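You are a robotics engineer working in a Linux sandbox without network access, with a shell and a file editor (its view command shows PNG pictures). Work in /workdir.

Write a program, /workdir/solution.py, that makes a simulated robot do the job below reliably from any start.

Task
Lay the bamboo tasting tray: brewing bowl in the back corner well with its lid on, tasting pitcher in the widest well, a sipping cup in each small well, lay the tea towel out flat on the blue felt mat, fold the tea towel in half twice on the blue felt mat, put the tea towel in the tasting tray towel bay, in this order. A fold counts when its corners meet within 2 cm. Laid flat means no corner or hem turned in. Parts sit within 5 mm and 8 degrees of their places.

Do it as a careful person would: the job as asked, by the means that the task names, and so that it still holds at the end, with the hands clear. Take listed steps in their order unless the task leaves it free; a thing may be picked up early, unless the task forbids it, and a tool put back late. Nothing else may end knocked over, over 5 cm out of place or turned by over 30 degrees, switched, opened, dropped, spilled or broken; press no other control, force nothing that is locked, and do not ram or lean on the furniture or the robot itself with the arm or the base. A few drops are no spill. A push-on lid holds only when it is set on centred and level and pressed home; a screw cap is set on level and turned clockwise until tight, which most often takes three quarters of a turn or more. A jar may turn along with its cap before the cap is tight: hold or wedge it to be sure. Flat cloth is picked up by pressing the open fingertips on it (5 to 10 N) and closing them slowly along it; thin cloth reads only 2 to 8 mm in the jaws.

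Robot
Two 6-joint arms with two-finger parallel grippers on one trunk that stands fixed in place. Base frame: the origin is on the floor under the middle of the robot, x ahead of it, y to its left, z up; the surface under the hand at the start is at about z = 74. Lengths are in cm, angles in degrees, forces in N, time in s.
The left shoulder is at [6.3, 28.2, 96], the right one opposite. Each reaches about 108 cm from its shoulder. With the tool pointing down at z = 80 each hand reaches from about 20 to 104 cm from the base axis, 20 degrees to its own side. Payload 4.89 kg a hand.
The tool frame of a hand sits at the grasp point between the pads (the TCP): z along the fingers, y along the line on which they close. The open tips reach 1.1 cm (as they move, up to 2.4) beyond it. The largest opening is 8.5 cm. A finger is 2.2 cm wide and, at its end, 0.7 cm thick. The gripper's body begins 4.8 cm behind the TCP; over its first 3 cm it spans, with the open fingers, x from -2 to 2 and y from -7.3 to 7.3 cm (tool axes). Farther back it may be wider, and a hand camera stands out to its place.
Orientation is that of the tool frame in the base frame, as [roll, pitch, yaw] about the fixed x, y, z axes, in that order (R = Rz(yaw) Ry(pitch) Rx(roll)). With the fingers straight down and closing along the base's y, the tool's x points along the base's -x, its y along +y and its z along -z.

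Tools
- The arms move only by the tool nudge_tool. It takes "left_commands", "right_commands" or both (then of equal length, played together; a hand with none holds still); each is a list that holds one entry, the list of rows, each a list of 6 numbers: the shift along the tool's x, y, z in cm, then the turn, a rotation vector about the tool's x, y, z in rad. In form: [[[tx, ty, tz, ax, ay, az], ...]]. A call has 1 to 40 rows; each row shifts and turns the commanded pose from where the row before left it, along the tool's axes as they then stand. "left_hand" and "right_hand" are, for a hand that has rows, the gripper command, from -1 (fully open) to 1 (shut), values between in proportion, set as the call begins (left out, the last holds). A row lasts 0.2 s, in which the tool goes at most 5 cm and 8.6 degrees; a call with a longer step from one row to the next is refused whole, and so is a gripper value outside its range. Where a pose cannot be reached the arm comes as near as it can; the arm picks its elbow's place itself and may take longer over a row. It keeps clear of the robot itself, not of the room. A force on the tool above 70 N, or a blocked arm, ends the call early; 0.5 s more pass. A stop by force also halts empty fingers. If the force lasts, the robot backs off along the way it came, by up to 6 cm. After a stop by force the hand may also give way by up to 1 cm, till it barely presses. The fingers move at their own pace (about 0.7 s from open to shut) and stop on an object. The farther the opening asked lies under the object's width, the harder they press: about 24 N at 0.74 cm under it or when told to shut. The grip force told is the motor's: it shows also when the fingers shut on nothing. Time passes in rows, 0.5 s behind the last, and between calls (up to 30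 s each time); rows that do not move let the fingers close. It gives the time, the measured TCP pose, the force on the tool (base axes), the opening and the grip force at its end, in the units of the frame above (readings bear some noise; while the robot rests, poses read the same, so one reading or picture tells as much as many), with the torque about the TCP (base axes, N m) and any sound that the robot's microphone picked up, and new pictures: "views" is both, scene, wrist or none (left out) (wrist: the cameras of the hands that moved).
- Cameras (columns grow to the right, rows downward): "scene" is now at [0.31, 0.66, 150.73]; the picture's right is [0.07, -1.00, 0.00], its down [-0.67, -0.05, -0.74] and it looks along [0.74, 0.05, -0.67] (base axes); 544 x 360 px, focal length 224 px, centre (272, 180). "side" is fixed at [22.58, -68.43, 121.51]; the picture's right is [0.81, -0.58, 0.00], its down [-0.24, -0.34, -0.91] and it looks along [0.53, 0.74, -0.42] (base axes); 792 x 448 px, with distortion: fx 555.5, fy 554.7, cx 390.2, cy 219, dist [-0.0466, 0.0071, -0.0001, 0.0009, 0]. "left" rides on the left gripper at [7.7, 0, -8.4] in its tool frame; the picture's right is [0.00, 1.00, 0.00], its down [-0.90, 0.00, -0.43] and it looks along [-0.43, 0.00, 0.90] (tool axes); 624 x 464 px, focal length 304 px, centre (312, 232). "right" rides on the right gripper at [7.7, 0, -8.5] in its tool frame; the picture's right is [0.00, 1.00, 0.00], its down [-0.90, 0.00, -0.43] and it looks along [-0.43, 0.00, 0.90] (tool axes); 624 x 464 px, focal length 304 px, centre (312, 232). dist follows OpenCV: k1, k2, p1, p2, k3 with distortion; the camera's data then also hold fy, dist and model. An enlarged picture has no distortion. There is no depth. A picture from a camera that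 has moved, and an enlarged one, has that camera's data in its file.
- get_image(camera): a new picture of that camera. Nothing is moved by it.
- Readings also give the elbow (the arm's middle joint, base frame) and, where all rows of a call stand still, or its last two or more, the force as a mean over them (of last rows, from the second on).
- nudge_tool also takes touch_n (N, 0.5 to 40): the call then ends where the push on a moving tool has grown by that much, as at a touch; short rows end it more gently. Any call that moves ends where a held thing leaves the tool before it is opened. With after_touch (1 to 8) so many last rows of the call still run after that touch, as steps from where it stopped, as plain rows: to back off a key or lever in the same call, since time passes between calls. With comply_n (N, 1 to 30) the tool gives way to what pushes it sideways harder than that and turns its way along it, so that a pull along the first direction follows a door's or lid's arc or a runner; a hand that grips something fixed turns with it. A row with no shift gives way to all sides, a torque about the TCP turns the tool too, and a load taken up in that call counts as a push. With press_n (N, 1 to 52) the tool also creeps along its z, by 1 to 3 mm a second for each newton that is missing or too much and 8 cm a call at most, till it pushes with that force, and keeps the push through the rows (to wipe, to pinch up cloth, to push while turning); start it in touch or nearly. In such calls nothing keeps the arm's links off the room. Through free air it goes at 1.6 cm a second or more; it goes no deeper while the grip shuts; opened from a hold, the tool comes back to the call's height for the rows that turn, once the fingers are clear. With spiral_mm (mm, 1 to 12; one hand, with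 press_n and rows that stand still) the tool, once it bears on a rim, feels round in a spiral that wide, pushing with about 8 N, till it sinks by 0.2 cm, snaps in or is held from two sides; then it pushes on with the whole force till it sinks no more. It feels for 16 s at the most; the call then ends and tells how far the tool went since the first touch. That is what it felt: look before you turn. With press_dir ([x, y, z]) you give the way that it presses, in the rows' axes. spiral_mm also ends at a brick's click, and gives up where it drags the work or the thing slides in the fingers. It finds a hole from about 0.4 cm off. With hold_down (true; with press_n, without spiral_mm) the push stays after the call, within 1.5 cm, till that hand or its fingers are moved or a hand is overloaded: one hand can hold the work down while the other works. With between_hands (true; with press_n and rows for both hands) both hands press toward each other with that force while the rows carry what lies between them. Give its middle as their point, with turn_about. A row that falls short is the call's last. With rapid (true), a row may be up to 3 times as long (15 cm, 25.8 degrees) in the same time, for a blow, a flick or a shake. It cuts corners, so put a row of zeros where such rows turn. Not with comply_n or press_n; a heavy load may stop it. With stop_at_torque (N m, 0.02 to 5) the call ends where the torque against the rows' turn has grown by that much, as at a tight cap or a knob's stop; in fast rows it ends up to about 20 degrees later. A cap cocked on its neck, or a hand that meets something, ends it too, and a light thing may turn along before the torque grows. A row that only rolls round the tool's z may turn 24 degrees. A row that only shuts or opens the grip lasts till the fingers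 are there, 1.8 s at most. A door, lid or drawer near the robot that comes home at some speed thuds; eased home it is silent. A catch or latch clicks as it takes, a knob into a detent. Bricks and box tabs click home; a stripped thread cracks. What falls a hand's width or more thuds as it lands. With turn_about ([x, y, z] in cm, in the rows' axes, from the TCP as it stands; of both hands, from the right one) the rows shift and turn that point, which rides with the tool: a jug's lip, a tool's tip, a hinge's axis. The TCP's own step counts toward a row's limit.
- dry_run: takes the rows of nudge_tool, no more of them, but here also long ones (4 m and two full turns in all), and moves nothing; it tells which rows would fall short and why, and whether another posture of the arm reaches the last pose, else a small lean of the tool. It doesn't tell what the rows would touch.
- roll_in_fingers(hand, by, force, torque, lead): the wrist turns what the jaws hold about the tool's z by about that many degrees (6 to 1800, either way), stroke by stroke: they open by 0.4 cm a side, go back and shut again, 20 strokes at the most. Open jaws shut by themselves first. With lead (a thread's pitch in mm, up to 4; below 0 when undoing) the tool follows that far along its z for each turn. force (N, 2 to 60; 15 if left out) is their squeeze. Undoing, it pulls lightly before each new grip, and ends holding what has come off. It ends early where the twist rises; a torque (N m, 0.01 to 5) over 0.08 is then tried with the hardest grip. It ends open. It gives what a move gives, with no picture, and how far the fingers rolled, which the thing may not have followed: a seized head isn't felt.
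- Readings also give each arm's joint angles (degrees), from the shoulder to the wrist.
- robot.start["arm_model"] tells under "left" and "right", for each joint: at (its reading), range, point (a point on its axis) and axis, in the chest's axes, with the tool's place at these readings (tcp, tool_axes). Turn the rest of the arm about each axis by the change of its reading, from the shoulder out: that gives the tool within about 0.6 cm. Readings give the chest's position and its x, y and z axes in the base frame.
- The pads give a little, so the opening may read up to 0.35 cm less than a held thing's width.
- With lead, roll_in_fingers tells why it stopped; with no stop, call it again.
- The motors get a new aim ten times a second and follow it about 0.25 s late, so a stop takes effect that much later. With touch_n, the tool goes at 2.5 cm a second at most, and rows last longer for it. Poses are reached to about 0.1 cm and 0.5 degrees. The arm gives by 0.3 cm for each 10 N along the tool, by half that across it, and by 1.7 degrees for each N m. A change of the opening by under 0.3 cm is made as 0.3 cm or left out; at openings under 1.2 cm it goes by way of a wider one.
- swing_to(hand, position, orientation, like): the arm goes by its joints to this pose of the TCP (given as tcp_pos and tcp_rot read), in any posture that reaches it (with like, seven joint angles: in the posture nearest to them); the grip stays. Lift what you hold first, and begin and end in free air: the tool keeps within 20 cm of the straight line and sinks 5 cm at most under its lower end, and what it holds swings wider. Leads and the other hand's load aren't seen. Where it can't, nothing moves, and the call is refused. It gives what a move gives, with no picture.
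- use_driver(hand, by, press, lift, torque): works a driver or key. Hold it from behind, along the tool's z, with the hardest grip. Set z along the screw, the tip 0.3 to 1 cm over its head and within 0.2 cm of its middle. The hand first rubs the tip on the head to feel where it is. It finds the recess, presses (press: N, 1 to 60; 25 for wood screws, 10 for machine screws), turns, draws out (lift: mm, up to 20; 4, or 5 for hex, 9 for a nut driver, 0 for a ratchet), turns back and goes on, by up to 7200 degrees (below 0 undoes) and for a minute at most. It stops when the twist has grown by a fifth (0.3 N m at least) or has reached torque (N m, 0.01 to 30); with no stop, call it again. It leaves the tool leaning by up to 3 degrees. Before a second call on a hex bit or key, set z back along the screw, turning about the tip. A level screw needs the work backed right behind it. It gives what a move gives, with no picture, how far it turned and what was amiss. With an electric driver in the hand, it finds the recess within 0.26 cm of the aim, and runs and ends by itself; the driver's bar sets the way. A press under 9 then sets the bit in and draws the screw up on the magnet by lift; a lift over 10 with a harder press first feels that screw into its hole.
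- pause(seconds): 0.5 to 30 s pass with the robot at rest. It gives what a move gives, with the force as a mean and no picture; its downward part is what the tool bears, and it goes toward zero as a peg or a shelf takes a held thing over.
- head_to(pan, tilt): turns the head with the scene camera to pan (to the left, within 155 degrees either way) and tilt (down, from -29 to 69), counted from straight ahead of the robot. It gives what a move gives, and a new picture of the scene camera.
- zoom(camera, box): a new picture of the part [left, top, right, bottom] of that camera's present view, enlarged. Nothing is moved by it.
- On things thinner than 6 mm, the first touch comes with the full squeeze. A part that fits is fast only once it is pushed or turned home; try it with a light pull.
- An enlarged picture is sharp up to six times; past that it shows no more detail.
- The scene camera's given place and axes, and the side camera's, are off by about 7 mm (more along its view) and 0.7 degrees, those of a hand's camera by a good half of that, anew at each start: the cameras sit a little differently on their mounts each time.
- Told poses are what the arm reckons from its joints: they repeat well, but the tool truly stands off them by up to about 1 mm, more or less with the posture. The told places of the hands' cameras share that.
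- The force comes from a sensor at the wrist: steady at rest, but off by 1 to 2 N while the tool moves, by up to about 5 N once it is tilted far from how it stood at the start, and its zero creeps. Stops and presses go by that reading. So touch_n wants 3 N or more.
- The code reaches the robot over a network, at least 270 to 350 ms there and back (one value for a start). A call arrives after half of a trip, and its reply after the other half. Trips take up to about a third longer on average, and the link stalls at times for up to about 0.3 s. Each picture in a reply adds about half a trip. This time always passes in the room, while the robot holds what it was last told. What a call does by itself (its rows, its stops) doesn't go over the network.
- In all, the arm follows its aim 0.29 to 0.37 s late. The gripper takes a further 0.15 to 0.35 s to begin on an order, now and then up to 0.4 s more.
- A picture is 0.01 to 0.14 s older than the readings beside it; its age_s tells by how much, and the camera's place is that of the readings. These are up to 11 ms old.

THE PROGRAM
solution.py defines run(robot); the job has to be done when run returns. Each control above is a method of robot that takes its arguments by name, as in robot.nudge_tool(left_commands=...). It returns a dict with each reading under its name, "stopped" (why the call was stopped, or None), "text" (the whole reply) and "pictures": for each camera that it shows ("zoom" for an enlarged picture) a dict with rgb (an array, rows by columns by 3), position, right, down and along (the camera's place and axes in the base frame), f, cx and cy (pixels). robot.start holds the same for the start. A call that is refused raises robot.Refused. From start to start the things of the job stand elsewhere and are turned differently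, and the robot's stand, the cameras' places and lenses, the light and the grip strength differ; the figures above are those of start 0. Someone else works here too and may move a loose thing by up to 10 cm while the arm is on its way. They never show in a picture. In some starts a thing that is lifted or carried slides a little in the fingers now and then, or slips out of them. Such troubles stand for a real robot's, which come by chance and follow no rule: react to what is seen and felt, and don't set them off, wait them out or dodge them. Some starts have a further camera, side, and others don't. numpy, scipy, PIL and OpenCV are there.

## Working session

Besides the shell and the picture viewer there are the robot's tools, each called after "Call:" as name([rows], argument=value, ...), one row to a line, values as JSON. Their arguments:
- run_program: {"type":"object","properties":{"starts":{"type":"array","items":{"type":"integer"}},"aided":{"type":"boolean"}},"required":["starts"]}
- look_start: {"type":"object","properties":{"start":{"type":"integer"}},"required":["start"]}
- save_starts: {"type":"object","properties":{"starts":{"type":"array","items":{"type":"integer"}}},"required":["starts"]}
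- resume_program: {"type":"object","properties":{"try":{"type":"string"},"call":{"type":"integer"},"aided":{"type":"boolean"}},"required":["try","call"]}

Start 0 reads:
time_s: 0.0
left_tcp_pos: [70.15, 30.19, 101.57]
left_tcp_rot: [180.0, 0.0, -180.0]
left_ft_force: [0.0, 0.0, 0.0]
left_moment: [0.0, 0.0, 0.0]
left_grip_width: 8.53
left_finger_force: 0.1
left_joint angles: [-1.4, 21.9, 0.0, 82.5, 104.3, 90.0, -1.4]
left_elbow: [21.8, 41.71, 135.4]
right_tcp_pos: [62.22, -18.29, 100.16]
right_tcp_rot: [180.0, 0.1, -180.0]
right_ft_force: [0.0, 0.0, 0.0]
right_moment: [0.0, 0.0, 0.0]
right_grip_width: 8.53
right_finger_force: 0.1
right_joint angles: [10.2, 16.8, 0.0, 91.5, 108.4, 90.0, 10.1]
right_elbow: [17.99, -39.11, 136.7]
chest position: [-0.02, 0.01, 95.99]
chest axes: [[1.0, 0.0, 0.0], [0.0, 1.0, 0.0], [0.0, 0.0, 1.0]]
head pan, tilt: [4.2, 42.4]
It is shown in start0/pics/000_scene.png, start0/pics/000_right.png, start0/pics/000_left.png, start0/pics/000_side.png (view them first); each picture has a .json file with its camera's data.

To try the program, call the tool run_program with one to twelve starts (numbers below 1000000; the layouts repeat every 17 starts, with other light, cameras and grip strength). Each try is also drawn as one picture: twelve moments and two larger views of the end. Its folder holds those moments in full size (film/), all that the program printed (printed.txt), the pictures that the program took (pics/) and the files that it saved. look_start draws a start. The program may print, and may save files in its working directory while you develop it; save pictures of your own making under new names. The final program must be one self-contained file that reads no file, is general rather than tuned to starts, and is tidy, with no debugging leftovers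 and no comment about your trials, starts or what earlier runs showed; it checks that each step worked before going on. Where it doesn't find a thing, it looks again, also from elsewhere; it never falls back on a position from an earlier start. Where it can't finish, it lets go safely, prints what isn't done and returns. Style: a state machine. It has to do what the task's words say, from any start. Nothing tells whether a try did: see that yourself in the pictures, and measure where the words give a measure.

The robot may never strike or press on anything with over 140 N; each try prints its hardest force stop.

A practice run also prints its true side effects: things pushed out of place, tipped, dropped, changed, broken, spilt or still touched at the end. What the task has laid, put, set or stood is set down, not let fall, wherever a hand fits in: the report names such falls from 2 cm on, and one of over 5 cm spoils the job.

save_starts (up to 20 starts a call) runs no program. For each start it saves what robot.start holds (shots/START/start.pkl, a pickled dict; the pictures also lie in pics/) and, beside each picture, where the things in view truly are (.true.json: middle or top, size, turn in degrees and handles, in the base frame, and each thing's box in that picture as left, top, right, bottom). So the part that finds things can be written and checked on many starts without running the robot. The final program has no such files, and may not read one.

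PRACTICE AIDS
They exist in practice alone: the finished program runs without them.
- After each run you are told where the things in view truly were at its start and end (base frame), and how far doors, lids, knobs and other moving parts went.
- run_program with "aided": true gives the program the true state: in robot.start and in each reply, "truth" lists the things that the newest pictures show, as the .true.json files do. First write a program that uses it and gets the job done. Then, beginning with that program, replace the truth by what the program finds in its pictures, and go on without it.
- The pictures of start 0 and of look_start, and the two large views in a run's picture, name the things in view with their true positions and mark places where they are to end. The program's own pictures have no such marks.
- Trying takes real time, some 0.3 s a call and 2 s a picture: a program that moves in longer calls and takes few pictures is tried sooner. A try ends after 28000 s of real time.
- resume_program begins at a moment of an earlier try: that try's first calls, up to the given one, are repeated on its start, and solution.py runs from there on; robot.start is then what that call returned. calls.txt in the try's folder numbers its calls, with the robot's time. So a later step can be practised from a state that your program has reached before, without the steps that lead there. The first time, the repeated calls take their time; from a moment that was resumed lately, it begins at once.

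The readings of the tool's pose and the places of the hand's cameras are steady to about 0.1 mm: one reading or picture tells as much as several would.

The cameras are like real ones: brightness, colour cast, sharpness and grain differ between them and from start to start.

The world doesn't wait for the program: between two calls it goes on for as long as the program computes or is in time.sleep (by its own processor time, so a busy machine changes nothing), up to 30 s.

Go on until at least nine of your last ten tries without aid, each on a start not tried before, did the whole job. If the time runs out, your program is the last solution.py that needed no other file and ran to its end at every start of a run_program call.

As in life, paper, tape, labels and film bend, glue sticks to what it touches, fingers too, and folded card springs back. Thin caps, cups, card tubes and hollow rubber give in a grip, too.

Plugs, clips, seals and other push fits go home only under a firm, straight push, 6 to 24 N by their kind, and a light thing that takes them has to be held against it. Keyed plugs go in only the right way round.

```bash
cd /workdir; ls -laR . | head -50; nproc; free -g; python3 -V; python3 -c "import numpy, scipy, cv2, PIL; print(numpy.__version__, scipy.__version__, cv2.__version__, PIL.__version__)"; for f in start0/pics/*.json; do echo $f; cat $f; echo; done
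```

```text
.:
total 16
drwxr-xr-x  4 agent agent 4096 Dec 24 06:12 .
drwxr-xr-x 22 root  root  4096 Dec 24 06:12 ..
drwxr-xr-x  2 agent agent 4096 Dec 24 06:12 pics
drwxr-xr-x  3 agent agent 4096 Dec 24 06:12 start0

./pics:
total 8
drwxr-xr-x 2 agent agent 4096 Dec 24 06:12 .
drwxr-xr-x 4 agent agent 4096 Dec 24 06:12 ..

./start0:
total 12
drwxr-xr-x 3 agent agent 4096 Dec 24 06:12 .
drwxr-xr-x 4 agent agent 4096 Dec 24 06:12 ..
drwxr-xr-x 2 agent agent 4096 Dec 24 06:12 pics

./start0/pics:
total 1392
drwxr-xr-x 2 agent agent   4096 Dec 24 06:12 .
drwxr-xr-x 3 agent agent   4096 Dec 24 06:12 ..
-rw-r--r-- 1 agent agent    186 Jan  1  1970 000_left.json
-rw-r--r-- 1 agent agent 312967 Jan  1  1970 000_left.png
-rw-r--r-- 1 agent agent    195 Jan  1  1970 000_right.json
-rw-r--r-- 1 agent agent 370898 Jan  1  1970 000_right.png
-rw-r--r-- 1 agent agent    192 Jan  1  1970 000_scene.json
-rw-r--r-- 1 agent agent 260143 Jan  1  1970 000_scene.png
-rw-r--r-- 1 agent agent    274 Jan  1  1970 000_side.json
-rw-r--r-- 1 agent agent 447185 Jan  1  1970 000_side.png
2
               total        used        free      shared  buff/cache   available
Mem:               3           0           3           0           0           3
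Swap:              0           0           0
Python 3.13.15
2.3.5 1.16.1 4.12.0 12.3.0
start0/pics/000_left.json
{"position": [62.4, 30.19, 109.94], "right": [0.0, 1.0, -0.0008], "down": [0.9028, 0.0003, 0.43], "along": [0.43, -0.0008, -0.9028], "f": 304.3, "cx": 312.0, "cy": 232.0, "age_s": 0.048}
start0/pics/000_right.json
{"position": [54.52, -18.29, 108.66], "right": [-0.0008, 1.0, -0.0002], "down": [0.9026, 0.0008, 0.4304], "along": [0.4304, 0.0002, -0.9026], "f": 304.3, "cx": 312.0, "cy": 232.0, "age_s": 0.035}
start0/pics/000_scene.json
{"position": [0.31, 0.66, 150.73], "right": [0.0741, -0.9973, 0.0], "down": [-0.6728, -0.05, -0.7381], "along": [0.7361, 0.0547, -0.6747], "f": 223.7, "cx": 272.0, "cy": 180.0, "age_s": 0.037}
start0/pics/000_side.json
{"position": [22.58, -68.43, 121.51], "right": [0.8132, -0.582, 0.0], "down": [-0.2419, -0.338, -0.9095], "along": [0.5294, 0.7396, -0.4156], "f": 555.5, "cx": 390.2, "cy": 219.0, "fy": 554.7, "dist": [-0.0466, 0.0071, -0.0001, 0.0009, 0], "model": "radial", "age_s": 0.065}
```

View /workdir/start0/pics/000_scene.png

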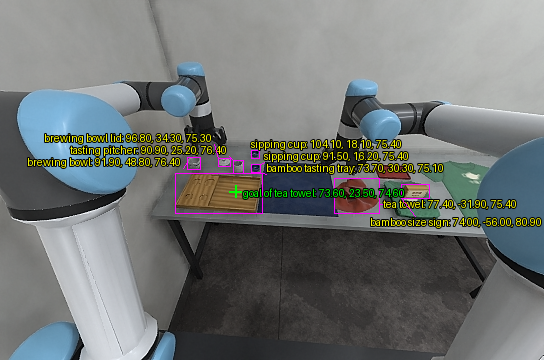

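View /workdir/start0/pics/000_right.png

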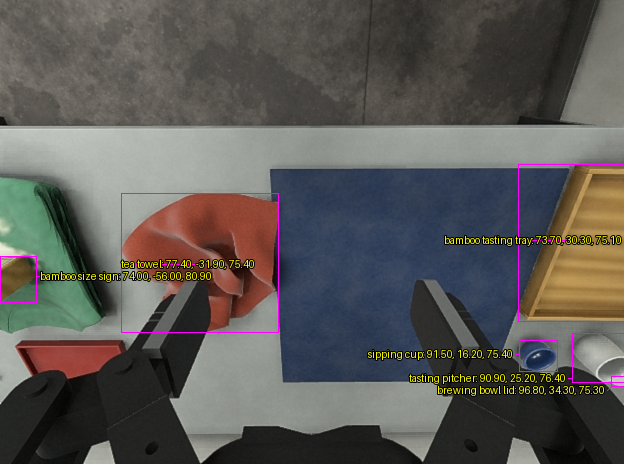

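View /workdir/start0/pics/000_left.png

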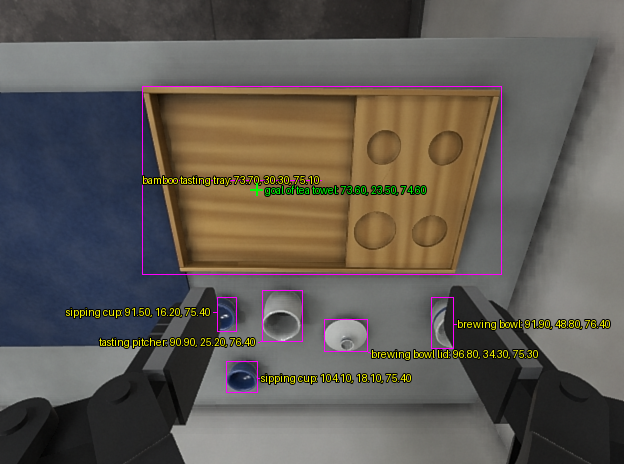

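View /workdir/start0/pics/000_side.png

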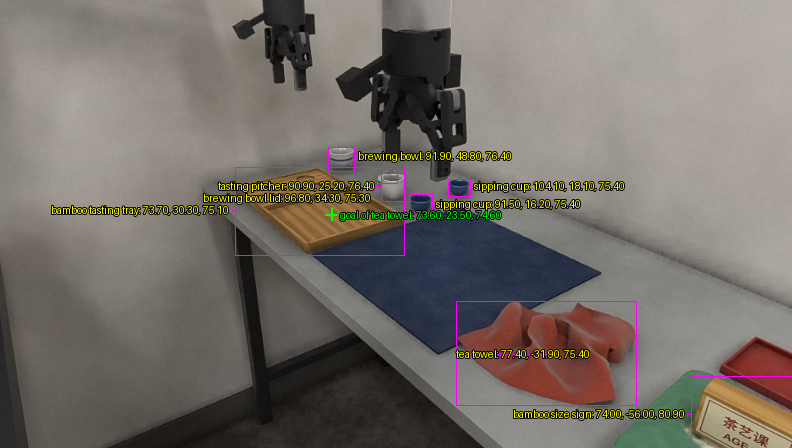

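Call:
save_starts(starts=[0,1,2,3,4,5,6,7,8,9,10,11,12,13,14,15,16])

```text
shots/0: start.pkl, pics/000_scene.true.json, pics/000_right.true.json, pics/000_left.true.json, pics/000_side.true.json
shots/1: start.pkl, pics/000_scene.true.json, pics/000_right.true.json, pics/000_left.true.json, pics/000_side.true.json
shots/2: start.pkl, pics/000_scene.true.json, pics/000_right.true.json, pics/000_left.true.json, pics/000_side.true.json
shots/3: start.pkl, pics/000_scene.true.json, pics/000_right.true.json, pics/000_left.true.json, pics/000_side.true.json
shots/4: start.pkl, pics/000_scene.true.json, pics/000_right.true.json, pics/000_left.true.json, pics/000_side.true.json
shots/5: start.pkl, pics/000_scene.true.json, pics/000_right.true.json, pics/000_left.true.json, pics/000_side.true.json
shots/6: start.pkl, pics/000_scene.true.json, pics/000_right.true.json, pics/000_left.true.json, pics/000_side.true.json
shots/7: start.pkl, pics/000_scene.true.json, pics/000_right.true.json, pics/000_left.true.json, pics/000_side.true.json
shots/8: start.pkl, pics/000_scene.true.json, pics/000_right.true.json, pics/000_left.true.json, pics/000_side.true.json
shots/9: start.pkl, pics/000_scene.true.json, pics/000_right.true.json, pics/000_left.true.json, pics/000_side.true.json
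shots/10: start.pkl, pics/000_scene.true.json, pics/000_right.true.json, pics/000_left.true.json, pics/000_side.true.json
shots/11: start.pkl, pics/000_scene.true.json, pics/000_right.true.json, pics/000_left.true.json, pics/000_side.true.json
shots/12: start.pkl, pics/000_scene.true.json, pics/000_right.true.json, pics/000_left.true.json, pics/000_side.true.json
shots/13: start.pkl, pics/000_scene.true.json, pics/000_right.true.json, pics/000_left.true.json, pics/000_side.true.json
shots/14: start.pkl, pics/000_scene.true.json, pics/000_right.true.json, pics/000_left.true.json, pics/000_side.true.json
shots/15: start.pkl, pics/000_scene.true.json, pics/000_right.true.json, pics/000_left.true.json, pics/000_side.true.json
shots/16: start.pkl, pics/000_scene.true.json, pics/000_right.true.json, pics/000_left.true.json, pics/000_side.true.json
```

```bash
cd /workdir; ls shots/0 shots/0/pics; cat shots/0/pics/000_scene.true.json; echo; cat shots/0/pics/000_left.true.json; python3 -c "
import pickle
s=pickle.load(open('shots/0/start.pkl','rb'))
for k,v in s.items():
    if k=='pictures':
        for c,p in v.items():
            print(c,{a:(b if a!='rgb' else b.shape) for a,b in p.items()})
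    else: print(k,':',v)
"
```

```text
shots/0:
pics
start.pkl

shots/0/pics:
000_left.json
000_left.png
000_left.true.json
000_right.json
000_right.png
000_right.true.json
000_scene.json
000_scene.png
000_scene.true.json
000_side.json
000_side.png
000_side.true.json
{"time_s": 0.0, "things": [{"name": "bamboo tasting tray", "centre": [73.7, 30.3, 75.1], "size": [35.6, 21.6, 2.2], "yaw": -91.0, "tilt": 0, "foot_top_z": [74.0, 76.2], "box": [175, 173, 262, 213]}, {"name": "brewing bowl", "centre": [91.9, 48.8, 76.4], "size": [6.4, 6.2, 4.8], "yaw": -7.0, "tilt": 0, "foot_top_z": [74.0, 78.8], "box": [187, 157, 200, 169]}, {"name": "tasting pitcher", "centre": [90.9, 25.2, 76.4], "size": [5.0, 5.0, 4.8], "yaw": -3.0, "tilt": 0, "foot_top_z": [74.0, 78.8], "box": [233, 160, 243, 173]}, {"name": "sipping cup", "centre": [91.5, 16.2, 75.4], "size": [4.8, 4.8, 2.8], "yaw": 2.0, "tilt": 0, "foot_top_z": [74.0, 76.8], "box": [251, 164, 260, 172]}, {"name": "sipping cup", "centre": [104.1, 18.1, 75.4], "size": [4.8, 4.8, 2.8], "yaw": -13.0, "tilt": 0, "foot_top_z": [74.0, 76.8], "box": [251, 150, 259, 158]}, {"name": "brewing bowl lid", "centre": [96.8, 34.3, 75.3], "size": [6.4, 6.4, 2.6], "yaw": 4.0, "tilt": 0, "foot_top_z": [74.0, 76.6], "box": [218, 158, 230, 166]}, {"name": "tea towel", "centre": [77.4, -31.9, 75.4], "corners": [[79.9, -23.4, 74.9], [66.9, -22.2, 74.7], [73.8, -42.5, 74.9], [85.7, -37.3, 75.5]], "top_z": 78.1, "own_corners": [[80.0, -33.5, 74.1], [85.5, -37.3, 74.1], [72.6, -39.1, 74.1], [66.9, -22.2, 74.7]], "lies_open": 0.37, "box": [334, 178, 379, 213]}, {"name": "blue felt mat", "top": [81.0, -5.5, 74.4], "size": [35.0, 36.0], "yaw": -90.0}, {"name": "tasting tray towel bay", "top": [73.6, 23.5, 74.6], "size": [20.2, 19.8], "yaw": -91.0}, {"name": "bamboo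 size sign", "centre": [74.0, -56.0, 80.9], "size": [9.0, 3.0, 5.5], "yaw": -85.0, "tilt": 0, "foot_top_z": [78.1, 83.7], "box": [401, 184, 429, 198]}]}
{"time_s": 0.0, "things": [{"name": "bamboo tasting tray", "centre": [73.7, 30.3, 75.1], "size": [35.6, 21.6, 2.2], "yaw": -91.0, "tilt": 0, "foot_top_z": [74.0, 76.2], "box": [142, 86, 501, 274]}, {"name": "brewing bowl", "centre": [91.9, 48.8, 76.4], "size": [6.4, 6.2, 4.8], "yaw": -7.0, "tilt": 0, "foot_top_z": [74.0, 78.8], "box": [431, 297, 453, 348]}, {"name": "tasting pitcher", "centre": [90.9, 25.2, 76.4], "size": [5.0, 5.0, 4.8], "yaw": -3.0, "tilt": 0, "foot_top_z": [74.0, 78.8], "box": [262, 290, 302, 341]}, {"name": "sipping cup", "centre": [91.5, 16.2, 75.4], "size": [4.8, 4.8, 2.8], "yaw": 2.0, "tilt": 0, "foot_top_z": [74.0, 76.8], "box": [217, 297, 236, 331]}, {"name": "sipping cup", "centre": [104.1, 18.1, 75.4], "size": [4.8, 4.8, 2.8], "yaw": -13.0, "tilt": 0, "foot_top_z": [74.0, 76.8], "box": [226, 361, 257, 392]}, {"name": "brewing bowl lid", "centre": [96.8, 34.3, 75.3], "size": [6.4, 6.4, 2.6], "yaw": 4.0, "tilt": 0, "foot_top_z": [74.0, 76.6], "box": [324, 319, 367, 351]}, {"name": "tea towel", "centre": [77.4, -31.9, 75.4], "corners": [[79.9, -23.4, 74.9], [66.9, -22.2, 74.7], [73.8, -42.5, 74.9], [85.7, -37.3, 75.5]], "top_z": 78.1, "own_corners": [[80.0, -33.5, 74.1], [85.5, -37.3, 74.1], [72.6, -39.1, 74.1], [66.9, -22.2, 74.7]], "lies_open": 0.37}, {"name": "blue felt mat", "top": [81.0, -5.5, 74.4], "size": [35.0, 36.0], "yaw": -90.0}, {"name": "tasting tray towel bay", "top": [73.6, 23.5, 74.6], "size": [20.2, 19.8], "yaw": -91.0}, {"name": "bamboo size sign", "centre": [74.0, -56.0, 80.9], "size": [9.0, 3.0, 5.5], "yaw": -85.0, "tilt": 0, "foot_top_z": [78.1, 83.7]}]}stopped : None
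text : time_s: 0.0
left_tcp_pos: [70.15, 30.19, 101.57]
left_tcp_rot: [180.0, 0.0, -180.0]
left_ft_force: [0.0, 0.0, 0.0]
left_moment: [0.0, 0.0, 0.0]
left_grip_width: 8.53
left_finger_force: 0.1
left_joint angles: [-1.4, 21.9, 0.0, 82.5, 104.3, 90.0, -1.4]
left_elbow: [21.8, 41.71, 135.4]
right_tcp_pos: [62.22, -18.29, 100.16]
right_tcp_rot: [180.0, 0.1, -180.0]
right_ft_force: [0.0, 0.0, 0.0]
right_moment: [0.0, 0.0, 0.0]
right_grip_width: 8.53
right_finger_force: 0.1
right_joint angles: [10.2, 16.8, 0.0, 91.5, 108.4, 90.0, 10.1]
right_elbow: [17.99, -39.11, 136.7]
chest position: [-0.02, 0.01, 95.99]
chest axes: [[1.0, 0.0, 0.0], [0.0, 1.0, 0.0], [0.0, 0.0, 1.0]]
head pan, tilt: [4.2, 42.4]
time_s : 0.0
left_tcp_pos : [70.15, 30.19, 101.57]
left_tcp_rot : [180.0, 0.0, -180.0]
left_ft_force : [0.0, 0.0, 0.0]
left_moment : [0.0, 0.0, 0.0]
left_grip_width : 8.53
left_finger_force : 0.1
left_joint angles : [-1.4, 21.9, 0.0, 82.5, 104.3, 90.0, -1.4]
left_elbow : [21.8, 41.71, 135.4]
right_tcp_pos : [62.22, -18.29, 100.16]
right_tcp_rot : [180.0, 0.1, -180.0]
right_ft_force : [0.0, 0.0, 0.0]
right_moment : [0.0, 0.0, 0.0]
right_grip_width : 8.53
right_finger_force : 0.1
right_joint angles : [10.2, 16.8, 0.0, 91.5, 108.4, 90.0, 10.1]
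right_elbow : [17.99, -39.11, 136.7]
chest position : [-0.02, 0.01, 95.99]
chest axes : [[1.0, 0.0, 0.0], [0.0, 1.0, 0.0], [0.0, 0.0, 1.0]]
head pan, tilt : [4.2, 42.4]
scene {'position': array([  0.31,   0.66, 150.73]), 'right': array([ 0.0741, -0.9973,  0.    ]), 'down': array([-0.6728, -0.05  , -0.7381]), 'along': array([ 0.7361,  0.0547, -0.6747]), 'f': 223.7, 'cx': 272.0, 'cy': 180.0, 'age_s': 0.037, 'rgb': (360, 544, 3)}
right {'position': array([ 54.52, -18.29, 108.66]), 'right': array([-8.e-04,  1.e+00, -2.e-04]), 'down': array([9.026e-01, 8.000e-04, 4.304e-01]), 'along': array([ 4.304e-01,  2.000e-04, -9.026e-01]), 'f': 304.3, 'cx': 312.0, 'cy': 232.0, 'age_s': 0.035, 'rgb': (464, 624, 3)}
left {'position': array([ 62.4 ,  30.19, 109.94]), 'right': array([ 0.e+00,  1.e+00, -8.e-04]), 'down': array([9.028e-01, 3.000e-04, 4.300e-01]), 'along': array([ 4.300e-01, -8.000e-04, -9.028e-01]), 'f': 304.3, 'cx': 312.0, 'cy': 232.0, 'age_s': 0.048, 'rgb': (464, 624, 3)}
side {'position': array([ 22.58, -68.43, 121.51]), 'right': array([ 0.8132, -0.582 ,  0.    ]), 'down': array([-0.2419, -0.338 , -0.9095]), 'along': array([ 0.5294,  0.7396, -0.4156]), 'f': 555.5, 'cx': 390.2, 'cy': 219.0, 'fy': 554.7, 'dist': array([-0.0466,  0.0071, -0.0001,  0.0009,  0.    ]), 'model': 'radial', 'age_s': 0.065, 'rgb': (448, 792, 3)}
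arm_model : {'left': {'at': [-1.43, 21.87, 0.0, 82.46, 104.35, 89.97, -1.43], 'range': [[-170.0, 170.0], [-95.0, 112.0], [0.0, 0.0], [2.0, 164.0], [-66.0, 273.0], [-170.0, 170.0], [-175.0, 175.0]], 'point': [[6.0, 42.0, 0.0], [6.35, 28.2, 0.0], [6.35, 28.2, 0.0], [21.84, 41.7, 39.44], [59.81, 42.65, 29.74], [60.13, 29.95, 29.74], [70.13, 30.19, 19.75]], 'axis': [[0.0, 0.0, -1.0], [-0.025, 0.9997, 0.0], [0.0, 0.0, 0.0], [-0.025, 0.9997, 0.0], [0.025, -0.9997, 0.0], [0.9997, 0.025, 0.0004], [-0.0004, 0.0005, 1.0]], 'slides': [False, False, False, False, False, False, False], 'tcp': [70.14, 30.19, 5.54], 'tool_axes': [[-1.0, 0.0, -0.0004], [0.0, 1.0, -0.0005], [0.0004, -0.0005, -1.0]]}, 'right': {'at': [10.18, 16.8, 0.0, 91.49, 108.35, 89.99, 10.15], 'range': [[-170.0, 170.0], [-95.0, 112.0], [0.0, 0.0], [2.0, 164.0], [-66.0, 273.0], [-170.0, 170.0], [-175.0, 175.0]], 'point': [[6.0, -42.0, 0.0], [3.56, -28.42, 0.0], [3.56, -28.42, 0.0], [17.97, -39.14, 40.69], [54.6, -32.57, 28.38], [52.36, -20.07, 28.38], [62.21, -18.3, 18.39]], 'axis': [[0.0, 0.0, 1.0], [-0.1767, 0.9843, 0.0], [0.0, 0.0, 0.0], [-0.1767, 0.9843, 0.0], [0.1767, -0.9843, 0.0], [-0.9843, -0.1767, -0.001], [0.0009, 0.0003, -1.0]], 'slides': [False, False, False, False, False, False, False], 'tcp': [62.22, -18.29, 4.18], 'tool_axes': [[-1.0, -0.0005, -0.0009], [-0.0005, 1.0, 0.0003], [0.0009, 0.0003, -1.0]]}}
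```

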